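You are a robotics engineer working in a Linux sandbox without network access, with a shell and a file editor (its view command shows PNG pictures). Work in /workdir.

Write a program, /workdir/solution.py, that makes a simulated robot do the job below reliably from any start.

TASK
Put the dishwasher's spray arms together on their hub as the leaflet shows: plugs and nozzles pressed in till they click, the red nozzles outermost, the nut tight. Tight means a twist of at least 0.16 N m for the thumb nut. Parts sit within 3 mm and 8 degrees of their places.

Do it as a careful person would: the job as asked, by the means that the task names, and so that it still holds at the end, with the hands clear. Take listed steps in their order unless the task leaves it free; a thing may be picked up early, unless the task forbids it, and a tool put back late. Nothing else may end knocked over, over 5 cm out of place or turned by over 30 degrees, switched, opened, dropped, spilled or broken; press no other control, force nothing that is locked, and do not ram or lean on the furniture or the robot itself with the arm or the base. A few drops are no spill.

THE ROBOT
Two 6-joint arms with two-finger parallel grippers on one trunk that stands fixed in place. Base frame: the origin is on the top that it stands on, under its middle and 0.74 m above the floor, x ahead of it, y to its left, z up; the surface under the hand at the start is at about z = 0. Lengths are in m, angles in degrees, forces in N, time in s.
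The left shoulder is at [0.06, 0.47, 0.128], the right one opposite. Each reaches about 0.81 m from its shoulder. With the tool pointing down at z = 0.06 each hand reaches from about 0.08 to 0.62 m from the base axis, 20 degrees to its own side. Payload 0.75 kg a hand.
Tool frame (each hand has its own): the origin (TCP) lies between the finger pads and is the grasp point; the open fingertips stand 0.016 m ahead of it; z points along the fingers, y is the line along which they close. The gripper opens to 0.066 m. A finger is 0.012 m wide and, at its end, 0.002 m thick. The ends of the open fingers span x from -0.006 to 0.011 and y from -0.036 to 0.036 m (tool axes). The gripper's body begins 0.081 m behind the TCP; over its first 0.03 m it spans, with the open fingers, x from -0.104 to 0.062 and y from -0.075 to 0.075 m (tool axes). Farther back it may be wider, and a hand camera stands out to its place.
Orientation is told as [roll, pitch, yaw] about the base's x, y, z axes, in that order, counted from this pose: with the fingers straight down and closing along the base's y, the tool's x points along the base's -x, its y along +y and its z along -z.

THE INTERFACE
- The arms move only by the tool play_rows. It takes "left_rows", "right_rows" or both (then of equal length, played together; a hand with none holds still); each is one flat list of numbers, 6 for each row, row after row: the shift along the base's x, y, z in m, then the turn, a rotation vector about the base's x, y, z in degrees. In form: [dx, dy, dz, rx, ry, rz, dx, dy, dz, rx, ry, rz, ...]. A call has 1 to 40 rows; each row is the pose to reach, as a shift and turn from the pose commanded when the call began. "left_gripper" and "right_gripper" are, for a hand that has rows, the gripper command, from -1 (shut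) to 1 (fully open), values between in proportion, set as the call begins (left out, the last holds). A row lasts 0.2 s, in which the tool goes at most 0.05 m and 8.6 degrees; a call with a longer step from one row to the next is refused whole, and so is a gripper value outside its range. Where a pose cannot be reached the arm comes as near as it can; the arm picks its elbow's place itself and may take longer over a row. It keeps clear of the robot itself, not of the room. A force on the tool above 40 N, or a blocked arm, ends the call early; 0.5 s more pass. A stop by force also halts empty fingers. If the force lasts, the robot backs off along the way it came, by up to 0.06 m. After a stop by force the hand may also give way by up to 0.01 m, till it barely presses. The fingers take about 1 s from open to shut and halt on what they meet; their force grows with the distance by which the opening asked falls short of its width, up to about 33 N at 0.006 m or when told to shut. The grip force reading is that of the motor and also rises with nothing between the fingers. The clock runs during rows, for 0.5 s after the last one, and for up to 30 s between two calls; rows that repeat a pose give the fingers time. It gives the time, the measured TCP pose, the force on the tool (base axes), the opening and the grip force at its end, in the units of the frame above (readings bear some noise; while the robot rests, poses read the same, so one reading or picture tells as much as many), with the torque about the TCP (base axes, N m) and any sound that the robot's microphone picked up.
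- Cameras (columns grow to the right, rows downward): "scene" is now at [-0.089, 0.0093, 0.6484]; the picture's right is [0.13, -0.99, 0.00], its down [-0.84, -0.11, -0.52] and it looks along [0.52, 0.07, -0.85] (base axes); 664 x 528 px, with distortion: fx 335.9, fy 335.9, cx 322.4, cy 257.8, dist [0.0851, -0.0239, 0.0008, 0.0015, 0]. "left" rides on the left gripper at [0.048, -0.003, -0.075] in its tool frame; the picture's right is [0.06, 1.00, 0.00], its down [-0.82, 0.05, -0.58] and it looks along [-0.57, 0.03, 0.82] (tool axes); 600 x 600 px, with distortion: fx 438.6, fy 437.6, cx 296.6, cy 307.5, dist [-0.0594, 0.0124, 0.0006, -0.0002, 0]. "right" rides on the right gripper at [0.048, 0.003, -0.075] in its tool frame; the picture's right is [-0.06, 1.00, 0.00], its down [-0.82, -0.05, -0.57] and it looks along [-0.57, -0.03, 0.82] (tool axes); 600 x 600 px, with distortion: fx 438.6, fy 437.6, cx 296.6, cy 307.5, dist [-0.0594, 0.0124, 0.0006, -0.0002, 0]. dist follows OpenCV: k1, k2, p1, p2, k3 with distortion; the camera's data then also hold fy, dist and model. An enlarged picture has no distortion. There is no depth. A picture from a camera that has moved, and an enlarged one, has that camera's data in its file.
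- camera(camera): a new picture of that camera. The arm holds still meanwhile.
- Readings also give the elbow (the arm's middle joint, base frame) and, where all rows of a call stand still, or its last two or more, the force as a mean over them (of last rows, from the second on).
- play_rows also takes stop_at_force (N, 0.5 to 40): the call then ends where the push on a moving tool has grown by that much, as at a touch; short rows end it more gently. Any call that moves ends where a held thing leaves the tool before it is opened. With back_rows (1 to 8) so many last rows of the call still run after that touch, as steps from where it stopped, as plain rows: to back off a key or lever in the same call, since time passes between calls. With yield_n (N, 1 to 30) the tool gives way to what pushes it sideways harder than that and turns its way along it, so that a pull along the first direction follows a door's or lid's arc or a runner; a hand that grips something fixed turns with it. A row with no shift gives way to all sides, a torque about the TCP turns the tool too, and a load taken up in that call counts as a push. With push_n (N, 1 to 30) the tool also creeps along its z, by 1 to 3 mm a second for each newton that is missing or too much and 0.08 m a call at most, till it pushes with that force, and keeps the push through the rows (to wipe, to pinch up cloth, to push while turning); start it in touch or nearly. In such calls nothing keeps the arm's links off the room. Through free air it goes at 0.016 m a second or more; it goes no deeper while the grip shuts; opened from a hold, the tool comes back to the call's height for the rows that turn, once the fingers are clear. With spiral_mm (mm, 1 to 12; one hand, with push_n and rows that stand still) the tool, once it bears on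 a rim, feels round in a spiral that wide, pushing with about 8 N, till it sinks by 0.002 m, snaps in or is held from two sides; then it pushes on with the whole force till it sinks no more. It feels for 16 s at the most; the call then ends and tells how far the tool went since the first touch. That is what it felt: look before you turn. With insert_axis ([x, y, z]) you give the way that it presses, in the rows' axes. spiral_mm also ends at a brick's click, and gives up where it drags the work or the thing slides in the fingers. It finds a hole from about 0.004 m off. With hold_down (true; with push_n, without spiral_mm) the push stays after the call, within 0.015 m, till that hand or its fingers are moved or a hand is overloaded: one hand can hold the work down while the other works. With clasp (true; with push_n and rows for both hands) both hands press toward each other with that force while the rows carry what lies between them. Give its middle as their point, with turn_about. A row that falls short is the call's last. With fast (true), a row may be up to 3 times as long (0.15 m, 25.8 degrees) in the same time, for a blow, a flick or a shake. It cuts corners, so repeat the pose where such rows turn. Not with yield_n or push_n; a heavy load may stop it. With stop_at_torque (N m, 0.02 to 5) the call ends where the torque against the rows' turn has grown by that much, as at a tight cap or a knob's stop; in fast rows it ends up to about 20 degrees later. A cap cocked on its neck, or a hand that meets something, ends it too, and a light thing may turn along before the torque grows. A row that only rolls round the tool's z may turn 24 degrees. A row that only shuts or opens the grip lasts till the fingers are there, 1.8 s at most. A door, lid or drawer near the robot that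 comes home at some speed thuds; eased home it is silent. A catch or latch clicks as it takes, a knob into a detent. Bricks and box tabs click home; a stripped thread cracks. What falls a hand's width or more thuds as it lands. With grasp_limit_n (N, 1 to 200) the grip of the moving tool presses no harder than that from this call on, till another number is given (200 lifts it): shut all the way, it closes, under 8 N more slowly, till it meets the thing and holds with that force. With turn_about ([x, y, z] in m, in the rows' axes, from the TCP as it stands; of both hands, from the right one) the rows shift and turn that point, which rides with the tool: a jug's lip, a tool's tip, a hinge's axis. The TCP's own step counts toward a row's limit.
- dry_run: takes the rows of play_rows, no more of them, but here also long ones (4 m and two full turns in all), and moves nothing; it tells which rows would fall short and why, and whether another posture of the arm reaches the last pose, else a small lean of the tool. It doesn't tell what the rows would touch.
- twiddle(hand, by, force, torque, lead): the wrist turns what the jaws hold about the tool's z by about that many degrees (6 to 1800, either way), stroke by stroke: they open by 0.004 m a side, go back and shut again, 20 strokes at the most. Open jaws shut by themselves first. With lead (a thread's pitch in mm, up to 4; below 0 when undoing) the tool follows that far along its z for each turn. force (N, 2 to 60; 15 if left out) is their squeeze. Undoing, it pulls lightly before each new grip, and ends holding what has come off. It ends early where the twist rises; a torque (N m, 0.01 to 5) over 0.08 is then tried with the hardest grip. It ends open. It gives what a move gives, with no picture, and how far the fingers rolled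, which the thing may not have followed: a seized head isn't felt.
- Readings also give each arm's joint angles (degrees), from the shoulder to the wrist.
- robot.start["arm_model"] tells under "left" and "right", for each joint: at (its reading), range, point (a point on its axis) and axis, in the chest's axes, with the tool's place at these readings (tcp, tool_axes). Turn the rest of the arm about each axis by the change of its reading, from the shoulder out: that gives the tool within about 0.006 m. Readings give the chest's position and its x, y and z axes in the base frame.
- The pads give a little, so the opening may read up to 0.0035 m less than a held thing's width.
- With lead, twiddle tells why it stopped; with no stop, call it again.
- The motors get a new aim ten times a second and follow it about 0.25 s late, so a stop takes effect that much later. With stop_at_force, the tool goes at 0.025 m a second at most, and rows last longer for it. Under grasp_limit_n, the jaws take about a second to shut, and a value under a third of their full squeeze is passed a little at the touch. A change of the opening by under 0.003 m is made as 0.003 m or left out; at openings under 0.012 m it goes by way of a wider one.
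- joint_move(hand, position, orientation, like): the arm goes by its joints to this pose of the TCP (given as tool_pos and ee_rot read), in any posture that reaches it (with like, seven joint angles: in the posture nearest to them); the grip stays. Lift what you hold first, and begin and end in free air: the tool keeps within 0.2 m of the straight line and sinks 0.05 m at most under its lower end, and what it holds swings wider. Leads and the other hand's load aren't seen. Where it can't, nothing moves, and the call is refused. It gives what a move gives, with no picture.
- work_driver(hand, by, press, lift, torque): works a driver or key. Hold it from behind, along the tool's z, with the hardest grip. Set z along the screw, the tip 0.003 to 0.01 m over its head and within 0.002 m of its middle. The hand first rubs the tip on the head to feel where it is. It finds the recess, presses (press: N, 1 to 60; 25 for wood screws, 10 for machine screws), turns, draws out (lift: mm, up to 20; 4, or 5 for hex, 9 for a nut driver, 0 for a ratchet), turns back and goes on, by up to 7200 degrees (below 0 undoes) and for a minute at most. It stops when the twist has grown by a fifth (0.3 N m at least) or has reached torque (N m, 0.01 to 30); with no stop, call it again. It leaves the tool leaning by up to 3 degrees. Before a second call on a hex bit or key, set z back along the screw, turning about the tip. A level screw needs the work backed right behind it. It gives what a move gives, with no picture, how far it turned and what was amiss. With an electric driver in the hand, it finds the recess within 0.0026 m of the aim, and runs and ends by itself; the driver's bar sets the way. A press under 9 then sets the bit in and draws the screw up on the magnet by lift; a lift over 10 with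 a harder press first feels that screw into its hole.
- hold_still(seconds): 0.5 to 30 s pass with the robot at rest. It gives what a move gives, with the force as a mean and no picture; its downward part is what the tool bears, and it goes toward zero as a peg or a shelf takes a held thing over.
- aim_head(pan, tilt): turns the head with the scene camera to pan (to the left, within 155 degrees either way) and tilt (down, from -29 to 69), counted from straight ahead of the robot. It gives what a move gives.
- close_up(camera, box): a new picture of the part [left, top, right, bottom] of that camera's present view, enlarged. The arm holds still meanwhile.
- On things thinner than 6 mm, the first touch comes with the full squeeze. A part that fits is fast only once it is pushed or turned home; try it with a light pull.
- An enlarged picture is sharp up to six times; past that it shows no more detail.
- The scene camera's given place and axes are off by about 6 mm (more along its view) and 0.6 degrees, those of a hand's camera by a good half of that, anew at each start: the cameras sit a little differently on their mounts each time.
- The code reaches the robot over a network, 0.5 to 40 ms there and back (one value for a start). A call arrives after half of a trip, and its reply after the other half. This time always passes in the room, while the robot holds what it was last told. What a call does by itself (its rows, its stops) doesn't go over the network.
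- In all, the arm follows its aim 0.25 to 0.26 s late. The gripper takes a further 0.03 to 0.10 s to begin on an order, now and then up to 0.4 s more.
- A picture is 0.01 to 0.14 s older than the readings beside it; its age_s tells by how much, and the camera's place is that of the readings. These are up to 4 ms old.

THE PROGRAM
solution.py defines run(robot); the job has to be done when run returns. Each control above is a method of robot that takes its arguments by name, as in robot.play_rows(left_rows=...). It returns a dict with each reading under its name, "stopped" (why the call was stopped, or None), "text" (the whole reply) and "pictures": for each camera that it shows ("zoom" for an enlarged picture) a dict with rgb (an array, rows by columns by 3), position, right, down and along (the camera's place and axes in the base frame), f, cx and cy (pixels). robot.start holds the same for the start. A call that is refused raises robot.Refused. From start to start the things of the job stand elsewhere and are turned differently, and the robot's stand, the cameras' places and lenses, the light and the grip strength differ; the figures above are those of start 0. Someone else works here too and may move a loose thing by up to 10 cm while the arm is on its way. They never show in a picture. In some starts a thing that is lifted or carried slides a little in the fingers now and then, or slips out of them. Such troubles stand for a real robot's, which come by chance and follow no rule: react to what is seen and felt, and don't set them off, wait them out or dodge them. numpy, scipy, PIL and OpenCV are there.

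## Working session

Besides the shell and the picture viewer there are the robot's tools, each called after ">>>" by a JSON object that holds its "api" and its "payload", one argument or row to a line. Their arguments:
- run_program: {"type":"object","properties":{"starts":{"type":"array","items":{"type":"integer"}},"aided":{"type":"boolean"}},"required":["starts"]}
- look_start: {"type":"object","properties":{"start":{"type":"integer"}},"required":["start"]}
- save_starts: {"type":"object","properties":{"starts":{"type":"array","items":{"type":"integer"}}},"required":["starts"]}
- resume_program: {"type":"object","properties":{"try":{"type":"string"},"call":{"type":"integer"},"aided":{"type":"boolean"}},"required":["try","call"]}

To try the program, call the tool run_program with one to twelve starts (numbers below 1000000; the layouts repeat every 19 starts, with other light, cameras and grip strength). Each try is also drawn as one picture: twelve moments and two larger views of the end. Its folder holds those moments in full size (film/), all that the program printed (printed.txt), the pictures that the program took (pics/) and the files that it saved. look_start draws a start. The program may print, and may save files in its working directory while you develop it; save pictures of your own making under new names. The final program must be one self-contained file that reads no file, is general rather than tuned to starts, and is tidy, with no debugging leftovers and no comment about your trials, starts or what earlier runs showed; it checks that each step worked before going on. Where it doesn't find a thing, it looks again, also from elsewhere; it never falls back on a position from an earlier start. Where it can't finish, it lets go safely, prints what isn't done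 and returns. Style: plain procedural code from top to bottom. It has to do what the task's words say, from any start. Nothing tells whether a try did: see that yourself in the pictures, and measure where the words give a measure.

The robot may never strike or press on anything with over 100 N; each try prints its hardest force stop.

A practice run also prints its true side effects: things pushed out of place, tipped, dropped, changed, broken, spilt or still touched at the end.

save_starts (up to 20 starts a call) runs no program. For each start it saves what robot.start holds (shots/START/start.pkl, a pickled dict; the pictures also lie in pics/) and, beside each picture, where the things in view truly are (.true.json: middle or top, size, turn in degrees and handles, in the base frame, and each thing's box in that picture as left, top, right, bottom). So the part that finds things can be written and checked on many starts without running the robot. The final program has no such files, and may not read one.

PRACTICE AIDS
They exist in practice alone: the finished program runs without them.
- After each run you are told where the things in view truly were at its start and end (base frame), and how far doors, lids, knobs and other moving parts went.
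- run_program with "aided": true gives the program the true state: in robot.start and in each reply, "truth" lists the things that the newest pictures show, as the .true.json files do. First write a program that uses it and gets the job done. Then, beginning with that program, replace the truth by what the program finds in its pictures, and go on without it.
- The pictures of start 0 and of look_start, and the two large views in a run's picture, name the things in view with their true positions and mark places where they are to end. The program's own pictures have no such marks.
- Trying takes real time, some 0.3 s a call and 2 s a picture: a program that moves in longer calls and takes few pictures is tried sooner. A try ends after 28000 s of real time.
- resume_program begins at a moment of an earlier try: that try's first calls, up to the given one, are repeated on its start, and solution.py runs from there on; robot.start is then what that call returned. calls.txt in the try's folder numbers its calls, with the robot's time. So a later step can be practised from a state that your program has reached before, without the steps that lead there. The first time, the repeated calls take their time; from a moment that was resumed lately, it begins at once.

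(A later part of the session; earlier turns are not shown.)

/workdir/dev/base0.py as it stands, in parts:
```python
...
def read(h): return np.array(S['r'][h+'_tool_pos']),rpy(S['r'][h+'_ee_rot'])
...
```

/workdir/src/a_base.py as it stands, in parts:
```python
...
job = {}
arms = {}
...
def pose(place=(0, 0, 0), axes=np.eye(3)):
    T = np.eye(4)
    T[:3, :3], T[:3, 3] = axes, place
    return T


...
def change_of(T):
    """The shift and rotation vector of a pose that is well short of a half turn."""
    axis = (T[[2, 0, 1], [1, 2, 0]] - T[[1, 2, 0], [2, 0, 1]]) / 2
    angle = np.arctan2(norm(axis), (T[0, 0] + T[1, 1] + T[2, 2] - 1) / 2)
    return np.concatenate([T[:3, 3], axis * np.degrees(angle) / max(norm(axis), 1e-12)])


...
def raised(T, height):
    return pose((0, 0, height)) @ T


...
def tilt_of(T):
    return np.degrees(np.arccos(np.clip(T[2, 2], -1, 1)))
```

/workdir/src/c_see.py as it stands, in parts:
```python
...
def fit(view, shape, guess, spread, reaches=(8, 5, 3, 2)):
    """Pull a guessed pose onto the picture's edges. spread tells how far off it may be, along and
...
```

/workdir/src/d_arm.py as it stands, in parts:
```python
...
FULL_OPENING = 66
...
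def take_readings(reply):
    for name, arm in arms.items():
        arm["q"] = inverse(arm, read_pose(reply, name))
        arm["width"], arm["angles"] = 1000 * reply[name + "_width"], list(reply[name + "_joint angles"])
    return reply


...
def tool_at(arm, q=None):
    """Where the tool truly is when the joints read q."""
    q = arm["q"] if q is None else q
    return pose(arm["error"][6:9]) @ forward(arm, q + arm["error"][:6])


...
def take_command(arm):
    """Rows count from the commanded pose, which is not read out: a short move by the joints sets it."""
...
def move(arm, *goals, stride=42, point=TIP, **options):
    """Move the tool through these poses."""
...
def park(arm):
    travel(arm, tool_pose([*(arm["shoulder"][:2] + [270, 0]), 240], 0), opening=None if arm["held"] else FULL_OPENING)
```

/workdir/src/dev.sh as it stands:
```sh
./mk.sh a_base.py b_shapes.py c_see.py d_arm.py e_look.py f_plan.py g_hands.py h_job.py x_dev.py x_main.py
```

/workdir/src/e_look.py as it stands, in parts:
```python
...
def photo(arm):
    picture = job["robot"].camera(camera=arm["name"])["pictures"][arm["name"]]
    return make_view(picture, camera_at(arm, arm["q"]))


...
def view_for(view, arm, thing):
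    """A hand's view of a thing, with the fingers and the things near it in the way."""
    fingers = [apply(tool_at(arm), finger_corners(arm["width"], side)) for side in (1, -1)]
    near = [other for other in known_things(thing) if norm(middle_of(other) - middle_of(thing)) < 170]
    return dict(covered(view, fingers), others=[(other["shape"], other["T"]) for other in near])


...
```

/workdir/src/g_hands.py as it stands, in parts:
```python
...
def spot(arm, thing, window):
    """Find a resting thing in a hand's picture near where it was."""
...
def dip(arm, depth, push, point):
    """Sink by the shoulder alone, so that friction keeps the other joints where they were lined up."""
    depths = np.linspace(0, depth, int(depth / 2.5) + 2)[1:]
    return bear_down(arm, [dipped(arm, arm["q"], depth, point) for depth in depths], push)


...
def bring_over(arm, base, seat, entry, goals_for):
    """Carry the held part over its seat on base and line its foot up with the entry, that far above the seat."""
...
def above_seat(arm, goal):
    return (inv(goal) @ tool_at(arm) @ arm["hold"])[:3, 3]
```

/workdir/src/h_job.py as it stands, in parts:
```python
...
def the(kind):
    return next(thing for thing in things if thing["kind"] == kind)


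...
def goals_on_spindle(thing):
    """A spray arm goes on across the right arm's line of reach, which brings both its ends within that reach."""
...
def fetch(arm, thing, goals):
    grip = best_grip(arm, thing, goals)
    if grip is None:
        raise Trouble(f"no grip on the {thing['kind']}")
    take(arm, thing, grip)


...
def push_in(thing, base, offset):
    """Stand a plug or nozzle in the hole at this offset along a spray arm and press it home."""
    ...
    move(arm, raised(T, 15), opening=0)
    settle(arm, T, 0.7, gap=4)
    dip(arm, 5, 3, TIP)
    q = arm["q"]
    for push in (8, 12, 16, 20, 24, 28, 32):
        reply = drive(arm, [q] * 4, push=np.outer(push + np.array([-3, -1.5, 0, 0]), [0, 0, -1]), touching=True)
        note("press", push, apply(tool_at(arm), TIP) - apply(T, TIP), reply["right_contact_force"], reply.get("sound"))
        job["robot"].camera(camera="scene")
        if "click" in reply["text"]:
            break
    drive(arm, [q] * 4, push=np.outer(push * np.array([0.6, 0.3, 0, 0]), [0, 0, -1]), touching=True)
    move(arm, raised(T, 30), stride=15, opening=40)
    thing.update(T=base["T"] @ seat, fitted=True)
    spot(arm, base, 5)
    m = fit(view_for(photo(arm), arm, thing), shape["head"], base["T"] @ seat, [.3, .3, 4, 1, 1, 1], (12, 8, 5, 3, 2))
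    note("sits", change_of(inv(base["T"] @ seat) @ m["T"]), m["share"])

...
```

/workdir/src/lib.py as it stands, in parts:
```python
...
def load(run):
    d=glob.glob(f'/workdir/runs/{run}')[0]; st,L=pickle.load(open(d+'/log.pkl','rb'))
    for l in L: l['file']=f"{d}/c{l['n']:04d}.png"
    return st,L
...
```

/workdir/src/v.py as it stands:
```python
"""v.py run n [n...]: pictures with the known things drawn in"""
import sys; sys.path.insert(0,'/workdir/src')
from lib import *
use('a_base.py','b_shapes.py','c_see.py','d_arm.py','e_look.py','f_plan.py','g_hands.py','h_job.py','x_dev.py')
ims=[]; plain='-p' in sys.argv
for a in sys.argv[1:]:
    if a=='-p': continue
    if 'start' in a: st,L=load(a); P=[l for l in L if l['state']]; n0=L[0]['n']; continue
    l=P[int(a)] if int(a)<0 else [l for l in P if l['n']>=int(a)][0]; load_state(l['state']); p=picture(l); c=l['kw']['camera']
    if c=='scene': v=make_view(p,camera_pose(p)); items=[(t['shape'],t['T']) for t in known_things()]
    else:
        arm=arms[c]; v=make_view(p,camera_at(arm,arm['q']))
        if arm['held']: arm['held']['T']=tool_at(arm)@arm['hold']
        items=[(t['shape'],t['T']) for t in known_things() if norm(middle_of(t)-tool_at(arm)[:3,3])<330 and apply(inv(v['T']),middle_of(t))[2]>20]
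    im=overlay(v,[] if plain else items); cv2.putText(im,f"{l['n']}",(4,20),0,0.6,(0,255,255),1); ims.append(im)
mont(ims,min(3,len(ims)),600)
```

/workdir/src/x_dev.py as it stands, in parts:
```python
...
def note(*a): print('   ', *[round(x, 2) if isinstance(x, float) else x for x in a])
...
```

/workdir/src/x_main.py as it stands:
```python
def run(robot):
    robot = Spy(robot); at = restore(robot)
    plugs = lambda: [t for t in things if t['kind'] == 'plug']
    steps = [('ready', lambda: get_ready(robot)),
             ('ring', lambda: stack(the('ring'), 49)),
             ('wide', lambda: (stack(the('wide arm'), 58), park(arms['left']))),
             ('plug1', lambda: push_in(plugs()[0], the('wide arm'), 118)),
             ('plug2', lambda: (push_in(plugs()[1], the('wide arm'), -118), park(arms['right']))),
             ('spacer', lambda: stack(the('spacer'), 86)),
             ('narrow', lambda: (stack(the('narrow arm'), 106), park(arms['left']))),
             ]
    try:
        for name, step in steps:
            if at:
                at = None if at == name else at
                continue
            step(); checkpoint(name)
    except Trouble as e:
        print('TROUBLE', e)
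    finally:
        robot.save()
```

>>> {"api": "resume_program", "payload": {
  "try": "017_start8",
  "call": 83,
  "aided": true
}}

```text
start 8: the program ran to its end; ended at 424 s after 185 calls; force stops 0; side effects: none; picture: runs/018_start8/film.png
truly, at the start (base frame, m): spray arm hub middle [0.389, -0.119, 0.073], turned -83.0 degrees; bearing ring middle [0.262, 0.138, 0.01], turned -82.0 degrees; wide wash arm middle [0.308, 0.309, 0.019], turned 8.0 degrees; spacer bush middle [0.447, 0.143, 0.015], turned 73.0 degrees; narrow rinse arm middle [0.32, 0.225, 0.016], turned 8.0 degrees; flush plug middle [0.43, -0.301, 0.017], turned -91.0 degrees; flush plug middle [0.428, -0.381, 0.017], turned -91.0 degrees; white nozzle middle [0.245, -0.297, 0.018], turned -91.0 degrees; white nozzle middle [0.243, -0.377, 0.018], turned -91.0 degrees; white nozzle middle [0.331, -0.459, 0.018], turned -91.0 degrees; white nozzle middle [0.335, -0.299, 0.018], turned -91.0 degrees; red nozzle middle [0.256, -0.485, 0.014], turned -132.0 degrees; red nozzle middle [0.333, -0.379, 0.018], turned -91.0 degrees; thumb nut middle [0.426, -0.461, 0.015], turned -91.0 degrees; nozzle tray middle [0.343, -0.384, 0.007], turned -91.0 degrees; spray arm tray middle [0.318, 0.235, 0.006], turned -82.0 degrees
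truly, at the end (base frame, m): spray arm hub middle [0.28, -0.031, 0.073], turned -82.0 degrees; wide wash arm middle [0.279, -0.031, 0.073], turned 148.0 degrees; spacer bush middle [0.28, -0.032, 0.097], turned 56.0 degrees; narrow rinse arm middle [0.279, -0.031, 0.118], turned -31.0 degrees; flush plug middle [0.179, 0.031, 0.082], turned -16.0 degrees; flush plug middle [0.38, -0.093, 0.082], turned -74.0 degrees; white nozzle middle [0.245, -0.297, 0.018], turned -91.0 degrees; white nozzle middle [0.243, -0.377, 0.018], turned -91.0 degrees; white nozzle middle [0.331, -0.459, 0.018], turned -91.0 degrees; white nozzle middle [0.335, -0.299, 0.018], turned -91.0 degrees; red nozzle middle [0.256, -0.485, 0.014], turned -56.0 degrees; red nozzle middle [0.333, -0.379, 0.018], turned -91.0 degrees; thumb nut middle [0.426, -0.461, 0.015], turned -91.0 degrees; nozzle tray middle [0.343, -0.384, 0.007], turned -91.0 degrees; blue t-shirt middle [0.478, -0.656, 0.049], its own corners (two of the hem, then the upper outer ends) [[0.596, -0.66, 0.007], [0.453, -0.671, 0.006], [0.594, -0.592, 0.006], [0.552, -0.72, 0.006]], the middle of its top edge [0.341, -0.634, 0.009], 12% lying open; laundry basket middle [0.475, -0.654, 0.04], turned -90.0 degrees
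-0.21  1.99] [-1.1, -0.5, 1.8]
    push 3 [-0.03 -0.4  -1.99] [-3.7, -5.8, 4.1]
    push 6 [ 0.14 -0.23 -2.8 ] [-1.8, -2.9, 10.9]
    spot wide arm [-0.41  0.25 -0.05] [-0.07 -0.13  1.16] 0.95 106
    stands [-0.03  0.31  1.33  0.24  0.24 -0.  ] 0.81
    settle 0 0.04 1.15
    press 8 [-0.13 -0.34 -3.57] [0.2, -0.7, 6.1] None
    press 12 [-0.18 -0.51 -3.85] [-3.6, -5.3, 5.7] None
    press 16 [-0.22 -1.02 -4.18] [0.0, -0.2, 12.6] None
  [122] ['heard: snap']
    press 20 [-0.11 -0.93 -5.64] [-4.2, -3.8, 18.0] None
    press 24 [-0.04 -0.94 -5.57] [2.5, 1.8, 18.7] None
    press 28 [-0.27 -1.52 -5.84] [-5.0, -5.1, 21.1] None
    press 32 [-0.27 -1.63 -5.94] [0.2, -1.1, 23.3] None
    spot wide arm [-0.33 -0.25  0.36] [-0.58  0.4  -0.73] 0.99 148
    sits [-0.19 -0.02  0.02 -0.48  0.36  0.  ] 0.7
== plug2: call 217 t 337.1
    spot spacer [ 0.17  0.3  -0.42] [-0.29 -0.1  -0.  ] 0.87 104
    spot spacer [ 0.05 -0.11 -0.17] [ 0.12 -0.29  0.  ] 0.79 94
    settle 0 0.29 0.11
    width 30.7 31.72 [-0.26 -0.67 -0.25]
    lifted [ 0.45  0.95 -2.68] [ 0.04  0.06  0.15  0.03 -0.08 -0.06]
    hold [-0.18 -0.07 -0.22 -0.19 -0.01  0.04] 0.78 63 (0, 0, 0, 0, 0, 0)
    spot hub [-0.22 -0.23 -0.1 ] [0.03 0.07 0.  ] 0.79 209
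    hold [-0.01  0.02  0.04  0.06 -0.05 -0.01] 0.75 61 (0, 0, 0, 0, 0, 0)
    spot hub [ 0.02 -0.02  0.19] [-0.   -0.03 -0.  ] 0.77 171
    settle 4 0.32 -0.3
    hold [-0.02 -0.04  0.   -0.13  0.08  0.03] 0.75 61 (0, 0, 0, 0, 0, 0)
    spot hub [ 0.07  0.   -0.15] [-0.05 -0.05  0.  ] 0.74 154
    lined up 0.27 -0.15 q [66.08 30.15 58.18  1.39 78.48  7.21]
    dipped [ 0.53 -0.24 53.9 ]
    above seat [ 0.29 -0.29  0.58] [0.7, -3.5, 9.0]
    spot hub [ 0.11 -0.23 -0.17] [-0.02 -0.05  0.  ] 0.79 187
    sits [ 0.29 -0.42  0.48 -0.27 -0.34 -0.  ] 0.93 97
== spacer: call 242 t 375.2
    spot narrow arm [-0.09  0.32 -0.15] [-0.04  0.01 -0.07] 0.87 213
    spot narrow arm [-0.17 -0.17  0.17] [-0.04  0.18  0.07] 0.92 233
    settle 0 0.64 -0.56
    width 39.3 39.74 [-0.57 -0.51  0.59]
    lifted [ 0.64 -0.57 -0.92] [-0.07  0.19 -0.11  0.01  0.1   0.04]
    hold [-1.33  0.09  1.29  0.34 -0.15  0.28] 0.7 155 (0, 0, 0, 0, 0, 0)
    spot hub [-0.49  0.18 -0.53] [ 0.06  0.28 -0.  ] 0.62 146
    settle 6 0.17 -2.97
    dipped [ 0.19 -0.39 30.17]
    above seat [0.64 0.15 0.57] [6.4, -14.7, 1.5]
    spot hub [0.66 0.06 0.8 ] [-0.01 -0.28 -0.  ] 0.81 162
    sits [-0.63  0.22  1.01  0.04  0.19  0.4 ] 0.9 216
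== narrow: call 268 t 423.6
calls 185 sim 423.6 real 305
```

```bash
cd /workdir; cat runs/018_start8/printed.txt | cut -c1-170; python3 - <<'E'
import pickle
st,L=pickle.load(open('/workdir/runs/018_start8/log.pkl','rb'))
l=[l for l in L if l['n']==122][0]; print(l['reply'].keys()); print(l['reply']['text'][:1500])
E
```

```text
restored /workdir/runs/017_start8/cp_ring.pkl
    spot wide arm [-1.66 -0.   -2.32] [0.12 0.48 0.14] 0.83 284
    spot wide arm [0.7  0.04 1.19] [-0.27 -0.2   0.04] 0.75 270
    settle 2 0.95 1.15
    width 49.4 49.9 [ 0.47 -0.36 -1.28]
    lifted [-0.32 -0.11 -0.87] [-0.02  0.15 -0.08 -0.03 -0.03  0.09]
    hold [ 0.05 -0.05 -0.37 -0.1   0.12  0.11] 0.87 273 (0, 0, 0, 0, 0, 0)
    spot hub [ 0.07 -0.5  -0.71] [ 0.02  0.06 -0.  ] 0.65 233
    settle 6 0.2 -2.61
    dipped [ 0.83 -0.72 78.09]
    above seat [ 0.18 -0.37  0.48] [1.5, -5.4, 11.1]
    spot hub [0.05 0.46 0.26] [ 0.03  0.03 -0.  ] 0.82 223
    sits [-0.96 -0.21 -1.87  0.13  0.69  0.19] 0.86 267
== wide: call 111 t 209.9
    spot plug [0.24 0.28 0.8 ] [-0.03  0.2  -0.  ] 0.82 91
    spot plug [-0.2  -0.18 -0.29] [-0.1  0.4 -0. ] 0.84 90
    settle 0 0.58 -0.88
    width 26.3 27.44 [ 0.14 -0.58  0.77]
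    lifted [ 0.42 -0.21 -2.03] [-0.04  0.06  0.04  0.06  0.02 -0.  ]
    hold [-0.65  0.1   1.1   0.32 -0.01 -0.07] 0.77 56 (0, 0, 0, 0, 0, 0)
    spot wide arm [-0.54 -0.73  0.35] [-0.54 -0.39 -0.37] 0.91 139
    hold [ 0.02 -0.02 -0.02 -0.08  0.12  0.02] 0.82 60 (0, 0, 0, 0, 0, 0)
    spot wide arm [ 0.22  0.38 -0.16] [-0.02  0.12  0.14] 0.95 114
    settle 5 0.61 0.82
    hold [ 0.    0.02 -0.01  0.1   0.04 -0.02] 0.79 58 (0, 0, 0, 0, 0, 0)
    spot wide arm [-0.25 -0.22  0.44] [-0.13 -0.12 -0.09] 0.96 104
    lined up 0.56 0.73 q [-75.66  24.8   77.64  -3.67  65.55  17.69]
    dip [-0.05 -0.45  7.35] [-0.9, -2.5, 0.4]
    push 1 [-0.14 -0.18  2.77] [-1.5, -5.0, 0.3]
    push 3 [-0.6  -0.1  -1.71] [-0.7, -5.0, 2.5]
    push 6 [-0.04 -0.03 -2.5 ] [-1.9, -5.0, 8.5]
    spot wide arm [ 0.65 -0.53 -0.56] [ 0.16  0.14 -0.64] 0.97 115
    stands [-0.42  0.12  1.93 -0.45  0.87  0.  ] 0.78
    settle 2 0.28 0.22
    press 8 [-0.05 -0.34 -3.73] [-1.6, -3.2, 6.4] None
    press 12 [-0.25 -0.47 -3.72] [-1.2, -4.2, 6.8] None
    press 16 [-0.32 -0.47 -4.11] [0.5, -0.5, 13.5] None
    press 20 [-0.35 -0.87 -4.72] [0.4, 5.5, 18.6] None
  [73] ['heard: snap']
    press 24 [-0.55 -0.67 -5.92] [0.1, 4.5, 26.5] None
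    press 28 [-0.76 -1.   -6.01] [0.8, 6.7, 28.7] None
    press 32 [-0.89 -1.1  -6.22] [1.8, 6.5, 31.9] None
    spot wide arm [-0.36 -0.27  0.24] [-0.5   0.61  0.34] 0.98 147
    sits [ 0.04  0.09  0.67 -0.42  0.    0.  ] 0.75
== plug1: call 165 t 273.3
    spot plug [-0.02  0.13  0.72] [0.01 0.21 0.  ] 0.83 92
    spot plug [ 0.04 -0.12 -0.21] [-0.12  0.36  0.  ] 0.84 90
    settle 0 0.56 -0.69
    width 26.3 27.44 [-1.36  0.02  0.78]
    lifted [ 0.81 -0.31 -1.25] [-0.    0.15 -0.05  0.01  0.04  0.04]
    hold [-0.75 -0.02  1.21 -0.11 -0.09  0.02] 0.85 63 (0, 0, 0, 0, 0, 0)
    spot wide arm [ 0.26  0.1  -0.03] [ 0.27  0.21 -0.  ] 0.92 122
    hold [ 0.   -0.03  0.   -0.2  -0.01  0.04] 0.85 64 (0, 0, 0, 0, 0, 0)
    spot wide arm [-0.17  0.02  0.03] [ 0.    0.01 -0.07] 0.98 111
    settle 2 0.38 -0.24
    hold [ 0.03 -0.01 -0.07 -0.05  0.09  0.01] 0.87 65 (0, 0, 0, 0, 0, 0)
    spot wide arm [-0.19 -0.11 -0.28] [ 0.12 -0.07  0.52] 0.93 96
    lined up 1.33 0.12 q [-51.45  21.8   82.33   4.49  65.28 -21.57]
    settle 0 0.23 0.3
    hold [ 0.02 -0.   -0.01 -0.   -0.04  0.  ] 0.87 65 (0, 0, 0, 0, 0, 0)
    spot wide arm [ 0.31  0.45 -0.11] [ 0.11 -0.18 -0.49] 0.95 102
    lined up 0.57 0.2 q [-51.47  21.78  82.35   4.41  64.92 -21.07]
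    dip [ 0.51 -0.1   6.17] [-0.8, -1.5, 2.1]
    push 1 [ 0.3  -0.21  1.99] [-1.1, -0.5, 1.8]
    push 3 [-0.03 -0.4  -1.99] [-3.7, -5.8, 4.1]
    push 6 [ 0.14 -0.23 -2.8 ] [-1.8, -2.9, 10.9]
    spot wide arm [-0.41  0.25 -0.05] [-0.07 -0.13  1.16] 0.95 106
    stands [-0.03  0.31  1.33  0.24  0.24 -0.  ] 0.81
    settle 0 0.04 1.15
    press 8 [-0.13 -0.34 -3.57] [0.2, -0.7, 6.1] None
    press 12 [-0.18 -0.51 -3.85] [-3.6, -5.3, 5.7] None
    press 16 [-0.22 -1.02 -4.18] [0.0, -0.2, 12.6] None
  [122] ['heard: snap']
    press 20 [-0.11 -0.93 -5.64] [-4.2, -3.8, 18.0] None
    press 24 [-0.04 -0.94 -5.57] [2.5, 1.8, 18.7] None
    press 28 [-0.27 -1.52 -5.84] [-5.0, -5.1, 21.1] None
    press 32 [-0.27 -1.63 -5.94] [0.2, -1.1, 23.3] None
    spot wide arm [-0.33 -0.25  0.36] [-0.58  0.4  -0.73] 0.99 148
    sits [-0.19 -0.02  0.02 -0.48  0.36  0.  ] 0.7
== plug2: call 217 t 337.1
    spot spacer [ 0.17  0.3  -0.42] [-0.29 -0.1  -0.  ] 0.87 104
    spot spacer [ 0.05 -0.11 -0.17] [ 0.12 -0.29  0.  ] 0.79 94
    settle 0 0.29 0.11
    width 30.7 31.72 [-0.26 -0.67 -0.25]
    lifted [ 0.45  0.95 -2.68] [ 0.04  0.06  0.15  0.03 -0.08 -0.06]
    hold [-0.18 -0.07 -0.22 -0.19 -0.01  0.04] 0.78 63 (0, 0, 0, 0, 0, 0)
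    spot hub [-0.22 -0.23 -0.1 ] [0.03 0.07 0.  ] 0.79 209
    hold [-0.01  0.02  0.04  0.06 -0.05 -0.01] 0.75 61 (0, 0, 0, 0, 0, 0)
    spot hub [ 0.02 -0.02  0.19] [-0.   -0.03 -0.  ] 0.77 171
    settle 4 0.32 -0.3
    hold [-0.02 -0.04  0.   -0.13  0.08  0.03] 0.75 61 (0, 0, 0, 0, 0, 0)
    spot hub [ 0.07  0.   -0.15] [-0.05 -0.05  0.  ] 0.74 154
    lined up 0.27 -0.15 q [66.08 30.15 58.18  1.39 78.48  7.21]
    dipped [ 0.53 -0.24 53.9 ]
    above seat [ 0.29 -0.29  0.58] [0.7, -3.5, 9.0]
    spot hub [ 0.11 -0.23 -0.17] [-0.02 -0.05  0.  ] 0.79 187
    sits [ 0.29 -0.42  0.48 -0.27 -0.34 -0.  ] 0.93 97
== spacer: call 242 t 375.2
    spot narrow arm [-0.09  0.32 -0.15] [-0.04  0.01 -0.07] 0.87 213
    spot narrow arm [-0.17 -0.17  0.17] [-0.04  0.18  0.07] 0.92 233
    settle 0 0.64 -0.56
    width 39.3 39.74 [-0.57 -0.51  0.59]
    lifted [ 0.64 -0.57 -0.92] [-0.07  0.19 -0.11  0.01  0.1   0.04]
    hold [-1.33  0.09  1.29  0.34 -0.15  0.28] 0.7 155 (0, 0, 0, 0, 0, 0)
    spot hub [-0.49  0.18 -0.53] [ 0.06  0.28 -0.  ] 0.62 146
    settle 6 0.17 -2.97
    dipped [ 0.19 -0.39 30.17]
    above seat [0.64 0.15 0.57] [6.4, -14.7, 1.5]
    spot hub [0.66 0.06 0.8 ] [-0.01 -0.28 -0.  ] 0.81 162
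    sits [-0.63  0.22  1.01  0.04  0.19  0.4 ] 0.9 216
== narrow: call 268 t 423.6
calls 185 sim 423.6 real 305
dict_keys(['stopped', 'text', 't', 'left_tool_pos', 'left_ee_rot', 'left_contact_force', 'left_wrist_torque', 'left_width', 'left_grip_force', 'left_joint angles', 'left_elbow', 'right_tool_pos', 'right_ee_rot', 'right_contact_force', 'right_wrist_torque', 'right_width', 'right_grip_force', 'right_joint angles', 'right_elbow', "right joints allow a turn about the tool's z of", 'chest position', 'chest axes', 'head pan, tilt', 'heard', 'truth'])
t: 324.6
left_tool_pos: [0.3393, 0.4685, 0.2596]
left_ee_rot: [-2.6, -1.2, 1.8]
left_contact_force: [-0.5, 0.0, 0.3]
left_wrist_torque: [0.03, -0.02, 0.02]
left_width: 0.0634
left_grip_force: 0.1
left_joint angles: [-1.5, -15.7, 0.0, 100.7, 2.6, 93.8, 0.4]
left_elbow: [0.036, 0.469, 0.4329]
right_tool_pos: [0.3814, -0.0883, 0.1056]
right_ee_rot: [1.2, 0.6, 48.3]
right_contact_force: [-4.2, -3.8, 18.0]
right_wrist_torque: [0.02, -0.12, 0.02]
right_width: 0.0
right_grip_force: 17.4
right_joint angles: [49.4, 30.9, 0.0, 68.7, 1.2, 81.0, 0.8]
right_elbow: [0.1929, -0.314, 0.355]
right joints allow a turn about the tool's z of: [170.0, -170.0]
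chest position: [-0.0, -0.0001, 0.1281]
chest axes: [[1.0, 0.0, 0.0003], [0.0, 1.0, -0.0001], [-0.0003, 0.0001, 1.0]]
head pan, tilt: [0.0, 55.9]
heard: snap
```

View /workdir/runs/018_start8/film.png

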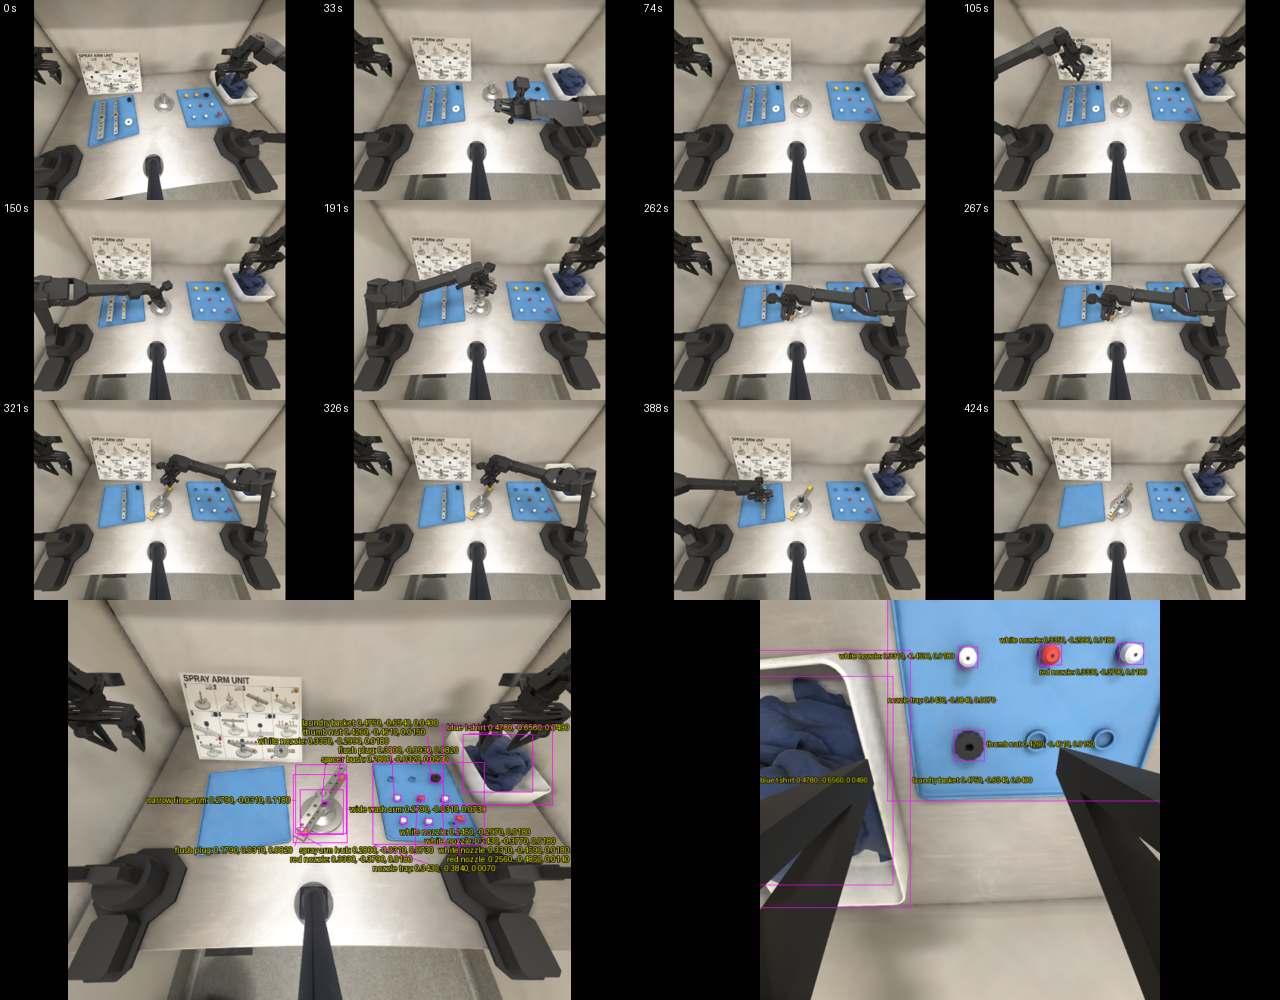

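```bash
cd /workdir/src; cat >> h_job.py <<'E'


def screw_on(nut):
    arm, hub, seat = arms["right"], the("hub"), pose((0, 0, 128))
    fetch(arm, nut, goals_on_spindle(nut)(hub["T"] @ seat))
    goal = bring_over(arm, hub, seat, 17, goals_on_spindle(nut))
    note("hold", arm["hold"][:3, 3], tilt_of(tool_at(arm)))
    for push in (0, 1, 2):
        reply = dip(arm, 4, push, arm["hold"][:3, 3])
        note("dip", above_seat(arm, goal), reply["right_contact_force"])
    photo(arm)
    for _ in range(5):
        reply = take_readings(job["robot"].twiddle(hand="right", by=1080, lead=1.25, torque=0.25))
        note("twiddle", above_seat(arm, goal), arm["q"], reply["right_contact_force"], {k: v for k, v in reply.items() if k in ("t", "stopped", "heard") or not k.startswith(("left_", "right_", "chest", "text", "truth", "head"))})
        note([t for t in reply.get("truth", []) if "nut" in str(t)[:40]])
        photo(arm)
        job["robot"].camera(camera="scene")
        if "twist" in reply["text"]:
            break
    arm["held"] = None
    nut.update(T=goal, base=hub, fitted=True)
    take_command(arm)
    move(arm, raised(tool_at(arm), 30), opening=FULL_OPENING)
    spot(arm, hub, 5)
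    m = fit(view_for(photo(arm), arm, nut), nut["shape"], nut["T"], [1, 1, 4, 2, 2, 3], (12, 8, 5, 3, 2))
    note("sits", change_of(inv(nut["T"]) @ m["T"]), m["share"], m["count"])
E
python3 - <<'E'
s=open('x_main.py').read()
s=s.replace("""park(arms['left']))),
             ]""","""park(arms['left']))),
             ('nut', lambda: screw_on(the('nut'))),
             ('white1', lambda: push_in(the('white nozzle'), the('narrow arm'), 48)),
             ]""")
open('x_main.py','w').write(s)
s=open('h_job.py').read()
s=s.replace('''if "click" in reply["text"]:''','''if reply.get("heard"):''')
open('h_job.py','w').write(s)
E
sh dev.sh; tail -3 ../runs/018_start8/calls.txt | cut -c1-200
```

```text
266 418.0 s camera
267 418.1 s camera
268 423.6 s play_rows
```

>>> {"api": "resume_program", "payload": {
  "try": "018_start8",
  "call": 268,
  "aided": true
}}

```text
start 8: the program ran to its end; ended at 554 s after 85 calls; force stops 0; side effects: none; picture: runs/019_start8/film.png
truly, at the start (base frame, m): spray arm hub middle [0.389, -0.119, 0.073], turned -83.0 degrees; bearing ring middle [0.262, 0.138, 0.01], turned -82.0 degrees; wide wash arm middle [0.308, 0.309, 0.019], turned 8.0 degrees; spacer bush middle [0.447, 0.143, 0.015], turned 73.0 degrees; narrow rinse arm middle [0.32, 0.225, 0.016], turned 8.0 degrees; flush plug middle [0.43, -0.301, 0.017], turned -91.0 degrees; flush plug middle [0.428, -0.381, 0.017], turned -91.0 degrees; white nozzle middle [0.245, -0.297, 0.018], turned -91.0 degrees; white nozzle middle [0.243, -0.377, 0.018], turned -91.0 degrees; white nozzle middle [0.331, -0.459, 0.018], turned -91.0 degrees; white nozzle middle [0.335, -0.299, 0.018], turned -91.0 degrees; red nozzle middle [0.256, -0.485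, 0.014], turned -132.0 degrees; red nozzle middle [0.333, -0.379, 0.018], turned -91.0 degrees; thumb nut middle [0.426, -0.461, 0.015], turned -91.0 degrees; nozzle tray middle [0.343, -0.384, 0.007], turned -91.0 degrees; spray arm tray middle [0.318, 0.235, 0.006], turned -82.0 degrees
truly, at the end (base frame, m): spray arm hub middle [0.28, -0.031, 0.073], turned -82.0 degrees; bearing ring middle [0.279, -0.031, 0.055], turned -23.0 degrees; wide wash arm middle [0.279, -0.031, 0.073], turned 148.0 degrees; spacer bush middle [0.28, -0.031, 0.097], turned 56.0 degrees; narrow rinse arm middle [0.279, -0.031, 0.118], turned -31.0 degrees; flush plug middle [0.179, 0.031, 0.082], turned -17.0 degrees; flush plug middle [0.38, -0.093, 0.082], turned -74.0 degrees; white nozzle middle [0.245, -0.297, 0.018], turned -91.0 degrees; white nozzle middle [0.243, -0.377, 0.018], turned -91.0 degrees; white nozzle middle [0.331, -0.459, 0.018], turned -91.0 degrees; white nozzle middle [0.32, -0.055, 0.129], turned -63.0 degrees; red nozzle middle [0.256, -0.485, 0.014], turned -53.0 degrees; red nozzle middle [0.333, -0.379, 0.018], turned -91.0 degrees; thumb nut middle [0.28, -0.031, 0.148], turned 177.0 degrees; spray arm tray middle [0.318, 0.235, 0.006], turned -82.0 degrees; nozzle tray middle [0.343, -0.384, 0.007], turned -91.0 degrees
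0.88   98.27 -150.64] [0.8, 1.1, -1.5] {'stopped': 'the jaws are shut, and hold nothing', 't': 495.7, 'fingers rolled': 0.0, 'strokes': 0, 'pictures': {}}
    [{'name': 'thumb nut', 'centre': [0.28, -0.031, 0.148], 'size': [0.034, 0.034, 0.019], 'yaw': 177.0, 'tilt': 0, 'foot_top_z': [0.138, 0.157]}]
  [33] STOP the jaws are shut, and hold nothing
    twiddle [-0.1   0.17 45.46] [ -63.41   29.26   53.7    -0.88   98.34 -150.64] [1.8, 1.1, -1.9] {'stopped': 'the jaws are shut, and hold nothing', 't': 497.8, 'fingers rolled': 0.0, 'strokes': 0, 'pictures': {}}
    [{'name': 'thumb nut', 'centre': [0.28, -0.031, 0.148], 'size': [0.034, 0.034, 0.019], 'yaw': 177.0, 'tilt': 0, 'foot_top_z': [0.138, 0.157]}]
    spot hub [-0.37  0.77  0.22] [-1.12 -0.41  0.  ] 0.7 105
    sits [-1.22  1.24 -3.72  0.87  0.2  -0.  ] 0.47 43
== nut: call 307 t 500.4
    spot white nozzle [0.45 0.36 1.04] [ 0.26 -0.09 -0.  ] 0.89 70
    spot white nozzle [ 0.   -0.2   0.01] [-0.12 -0.31 -0.  ] 0.92 73
    settle 0 0.26 0.09
    width 15.6 16.94 [ 0.15  0.05 -0.19]
    lifted [0.18 0.02 0.54] [ 0.06  0.09 -0.04 -0.02 -0.01  0.07]
    hold [-0.39  0.06  0.71 -0.04  0.22  0.  ] 0.95 52 (0, 0, 0, 0, 0, 0)
    spot narrow arm [ 0.73 -3.    0.03] [ 0.31  0.73 -0.24] 0.94 171
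    hold [ 0.05 -0.01 -0.11 -0.12  0.24  0.  ] 0.96 53 (0, 0, 0, 0, 0, 0)
    spot narrow arm [-0.22  0.03  0.13] [-0.07  0.06  0.01] 0.92 138
    settle 0 0.46 -1.65
    hold [ 0.01  0.02 -0.03  0.15  0.07 -0.  ] 0.98 54 (0, 0, 0, 0, 0, 0)
    spot narrow arm [ 0.17 -0.    0.18] [-0.03  0.02 -0.01] 0.89 119
    lined up 0.36 -1.8 q [-57.87  27.94  63.6   -0.79  88.62   4.55]
    dip [ 0.39 -0.45  7.34] [-2.4, -2.9, 3.5]
    push 1 [ 1.   -0.02  6.05] [2.4, 3.9, 8.5]
    push 3 [1.32 0.15 5.96] [-3.0, -5.1, 4.2]
    push 6 [1.66 0.39 4.98] [0.8, 1.9, 10.2]
    spot narrow arm [ 0.3  -0.06 -0.06] [0.2  0.09 2.41] 0.92 157
    stands [-0.38 -0.    6.75 -0.42 -2.11  0.  ] 0.85
    settle 1 0.35 -1.37
    press 8 [ 0.99 -1.37 -2.23] [3.3, 5.9, 9.1] None
    press 12 [ 0.74 -1.81 -2.32] [-2.9, -4.4, 4.9] None
    press 16 [ 1.78 -1.65 -3.09] [-4.1, -7.2, 9.4] None
    press 20 [ 1.83 -1.72 -3.61] [3.8, 5.4, 17.6] None
    press 24 [ 1.58 -2.46 -3.9 ] [2.7, 5.4, 17.2] None
  [80] ['heard: snap']
    press 28 [ 0.64 -3.03 -7.78] [0.3, 0.1, 15.4] None
    spot narrow arm [-0.28  0.15  0.18] [ 0.04  0.09 -2.03] 0.93 169
    sits [-0.32 -0.14  1.17 -0.32 -0.48 -0.  ] 0.85
== white1: call 353 t 553.7
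calls 85 sim 553.7 real 193
```

```bash
cd /workdir; cat runs/019_start8/printed.txt | cut -c1-330 | head -50; python3 - <<'E'
import pickle
st,L=pickle.load(open('/workdir/runs/019_start8/log.pkl','rb'))
for l in L:
    if l['call']=='twiddle': print(l['n'],l['kw'],'\n'.join(x for x in l['reply']['text'].split('\n') if not x.startswith(('left_','chest'))))
E
python3 src/v.py 019_start8 14 18 22 25 38 39
```

```text
restored /workdir/runs/018_start8/cp_narrow.pkl
    spot nut [ 0.94 -0.11 -1.1 ] [ 0.43 -0.14 -0.  ] 0.75 72
    spot nut [-0.01  0.64  0.23] [ 0.18 -0.06 -0.  ] 0.67 64
    settle 0 0.85 0.14
    width 32.8 33.3 [-0.74 -0.09 -0.24]
    lifted [0.16 0.08 0.34] [-0.08  0.15 -0.07  0.03  0.02 -0.04]
    hold [-0.45  0.08  1.02  0.59 -0.38  0.  ] 0.7 49 (-4, 0, -4, 0, -12, 0)
    spot hub [-0.26 -0.58 -0.41] [-0.11 -0.06 -0.  ] 0.76 162
    hold [-0.    0.02  0.06 -0.06 -0.14 -0.  ] 0.71 50 (0, 0, 0, 0, 0, 0)
    spot hub [-0.07 -0.32  0.1 ] [ 0.01  0.02 -0.  ] 0.98 131
    settle 2 0.23 0.19
    hold [ 0.12  0.14  0.13  0.7  -0.74 -0.  ] 0.67 47 (-4, 0, -4, 0, -12, 0)
    spot hub [ 0.02  0.09 -0.31] [-0.18  0.09 -0.  ] 0.99 120
    lined up 0.63 0.37 q [-63.26  27.03  61.97  -1.2   90.78  -0.88]
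    hold [-0.1  -0.25 24.15] 179.8
    dip [-0.41 -0.28 18.86] [-1.9, -2.2, 0.2]
    dip [-0.18  0.07 14.08] [-2.7, -5.6, -1.5]
    dip [ 0.88 -0.1  10.59] [0.1, 0.6, 2.6]
  [21] STOP the force on the tool changed by as much as was asked; the commanded pose is now the measured one
    twiddle [-0.16 -1.44 45.87] [ -63.23   29.46   53.29   -0.87   98.77 -150.56] [2.4, 5.3, 1.8] {'stopped': 'the force on the tool changed by as much as was asked; the commanded pose is now the measured one', 't': 486.4, 'fingers rolled': 150.0, 'strokes': 2, 'pictures': {}}
    [{'name': 'thumb nut', 'centre': [0.28, -0.031, 0.148], 'size': [0.034, 0.034, 0.019], 'yaw': 177.0, 'tilt': 0, 'foot_top_z': [0.138, 0.157]}]
  [24] STOP the jaws are shut, and hold nothing
    twiddle [-0.45 -0.11 44.26] [ -63.37   29.26   53.93   -0.92   98.24 -150.6 ] [-0.3, 0.3, -2.4] {'stopped': 'the jaws are shut, and hold nothing', 't': 491.5, 'fingers rolled': 0.0, 'strokes': 0, 'pictures': {}}
    [{'name': 'thumb nut', 'centre': [0.28, -0.031, 0.148], 'size': [0.034, 0.034, 0.019], 'yaw': 177.0, 'tilt': 0, 'foot_top_z': [0.138, 0.157]}]
  [27] STOP the jaws are shut, and hold nothing
    twiddle [-0.45 -0.11 44.76] [ -63.37   29.28   53.81   -0.92   98.35 -150.6 ] [0.6, 0.3, -1.3] {'stopped': 'the jaws are shut, and hold nothing', 't': 493.6, 'fingers rolled': 0.0, 'strokes': 0, 'pictures': {}}
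    [{'name': 'thumb nut', 'centre': [0.28, -0.031, 0.148], 'size': [0.034, 0.034, 0.019], 'yaw': 177.0, 'tilt': 0, 'foot_top_z': [0.138, 0.157]}]
  [30] STOP the jaws are shut, and hold nothing
    twiddle [-0.1   0.17 45.16] [ -63.41   29.25   53.78   -0.88   98.27 -150.64] [0.8, 1.1, -1.5] {'stopped': 'the jaws are shut, and hold nothing', 't': 495.7, 'fingers rolled': 0.0, 'strokes': 0, 'pictures': {}}
    [{'name': 'thumb nut', 'centre': [0.28, -0.031, 0.148], 'size': [0.034, 0.034, 0.019], 'yaw': 177.0, 'tilt': 0, 'foot_top_z': [0.138, 0.157]}]
  [33] STOP the jaws are shut, and hold nothing
    twiddle [-0.1   0.17 45.46] [ -63.41   29.26   53.7    -0.88   98.34 -150.64] [1.8, 1.1, -1.9] {'stopped': 'the jaws are shut, and hold nothing', 't': 497.8, 'fingers rolled': 0.0, 'strokes': 0, 'pictures': {}}
    [{'name': 'thumb nut', 'centre': [0.28, -0.031, 0.148], 'size': [0.034, 0.034, 0.019], 'yaw': 177.0, 'tilt': 0, 'foot_top_z': [0.138, 0.157]}]
    spot hub [-0.37  0.77  0.22] [-1.12 -0.41  0.  ] 0.7 105
    sits [-1.22  1.24 -3.72  0.87  0.2  -0.  ] 0.47 43
== nut: call 307 t 500.4
    spot white nozzle [0.45 0.36 1.04] [ 0.26 -0.09 -0.  ] 0.89 70
    spot white nozzle [ 0.   -0.2   0.01] [-0.12 -0.31 -0.  ] 0.92 73
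    settle 0 0.26 0.09
    width 15.6 16.94 [ 0.15  0.05 -0.19]
    lifted [0.18 0.02 0.54] [ 0.06  0.09 -0.04 -0.02 -0.01  0.07]
    hold [-0.39  0.06  0.71 -0.04  0.22  0.  ] 0.95 52 (0, 0, 0, 0, 0, 0)
    spot narrow arm [ 0.73 -3.    0.03] [ 0.31  0.73 -0.24] 0.94 171
    hold [ 0.05 -0.01 -0.11 -0.12  0.24  0.  ] 0.96 53 (0, 0, 0, 0, 0, 0)
    spot narrow arm [-0.22  0.03  0.13] [-0.07  0.06  0.01] 0.92 138
    settle 0 0.46 -1.65
    hold [ 0.01  0.02 -0.03  0.15  0.07 -0.  ] 0.98 54 (0, 0, 0, 0, 0, 0)
    spot narrow arm [ 0.17 -0.    0.18] [-0.03  0.02 -0.01] 0.89 119
    lined up 0.36 -1.8 q [-57.87  27.94  63.6   -0.79  88.62   4.55]
    dip [ 0.39 -0.45  7.34] [-2.4, -2.9, 3.5]
21 {'hand': 'right', 'by': 1080, 'lead': 1.25, 'torque': 0.25} t: 486.4
right_tool_pos: [0.2788, -0.0297, 0.1982]
right_ee_rot: [-1.5, -0.9, -87.2]
right_contact_force: [2.4, 5.3, 1.8]
right_wrist_torque: [-0.08, 0.13, 0.02]
right_width: 0.066
right_grip_force: 0.0
right_joint angles: [63.2, 29.4, 0.0, 53.4, 0.9, 98.7, 150.5]
right_elbow: [0.1499, -0.2921, 0.36]
head pan, tilt: [0.0, 55.9]
stopped: the force on the tool changed by as much as was asked; the commanded pose is now the measured one
fingers rolled: 150.0
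strokes: 2
24 {'hand': 'right', 'by': 1080, 'lead': 1.25, 'torque': 0.25} t: 491.5
right_tool_pos: [0.2775, -0.0293, 0.1966]
right_ee_rot: [-1.5, -0.8, -87.1]
right_contact_force: [-0.3, 0.3, -2.4]
right_mean force: [-0.48, -1.51, -3.14]
right_wrist_torque: [0.05, -0.14, -0.05]
right_width: 0.0
right_grip_force: 19.9
right_joint angles: [63.4, 29.3, 0.0, 53.8, 0.9, 98.3, 150.6]
right_elbow: [0.149, -0.2921, 0.361]
head pan, tilt: [0.0, 55.9]
fingers rolled: 0.0
strokes: 0
stopped: the jaws are shut, and hold nothing
27 {'hand': 'right', 'by': 1080, 'lead': 1.25, 'torque': 0.25} t: 493.6
right_tool_pos: [0.2775, -0.0293, 0.1971]
right_ee_rot: [-1.5, -0.8, -87.1]
right_contact_force: [0.6, 0.3, -1.3]
right_mean force: [0.39, 1.16, -1.61]
right_wrist_torque: [0.08, -0.08, 0.0]
right_width: 0.0
right_grip_force: 19.5
right_joint angles: [63.4, 29.3, 0.0, 53.8, 0.9, 98.3, 150.6]
right_elbow: [0.149, -0.2921, 0.361]
head pan, tilt: [0.0, 55.9]
fingers rolled: 0.0
strokes: 0
stopped: the jaws are shut, and hold nothing
30 {'hand': 'right', 'by': 1080, 'lead': 1.25, 'torque': 0.25} t: 495.7
right_tool_pos: [0.2774, -0.0289, 0.1975]
right_ee_rot: [-1.4, -0.7, -87.1]
right_contact_force: [0.8, 1.1, -1.5]
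right_mean force: [0.56, 1.14, -1.08]
right_wrist_torque: [0.03, -0.1, -0.06]
right_width: 0.0
right_grip_force: 19.3
right_joint angles: [63.4, 29.2, 0.0, 53.8, 0.9, 98.3, 150.6]
right_elbow: [0.149, -0.2931, 0.361]
head pan, tilt: [0.0, 55.9]
fingers rolled: 0.0
strokes: 0
stopped: the jaws are shut, and hold nothing
33 {'hand': 'right', 'by': 1080, 'lead': 1.25, 'torque': 0.25} t: 497.8
right_tool_pos: [0.2774, -0.0289, 0.1978]
right_ee_rot: [-1.4, -0.7, -87.1]
right_contact_force: [1.8, 1.1, -1.9]
right_mean force: [0.56, 1.47, -0.92]
right_wrist_torque: [0.06, -0.09, -0.02]
right_width: 0.0
right_grip_force: 19.2
right_joint angles: [63.4, 29.2, 0.0, 53.8, 0.9, 98.3, 150.6]
right_elbow: [0.149, -0.2931, 0.361]
head pan, tilt: [0.0, 55.9]
fingers rolled: 0.0
strokes: 0
stopped: the jaws are shut, and hold nothing
```

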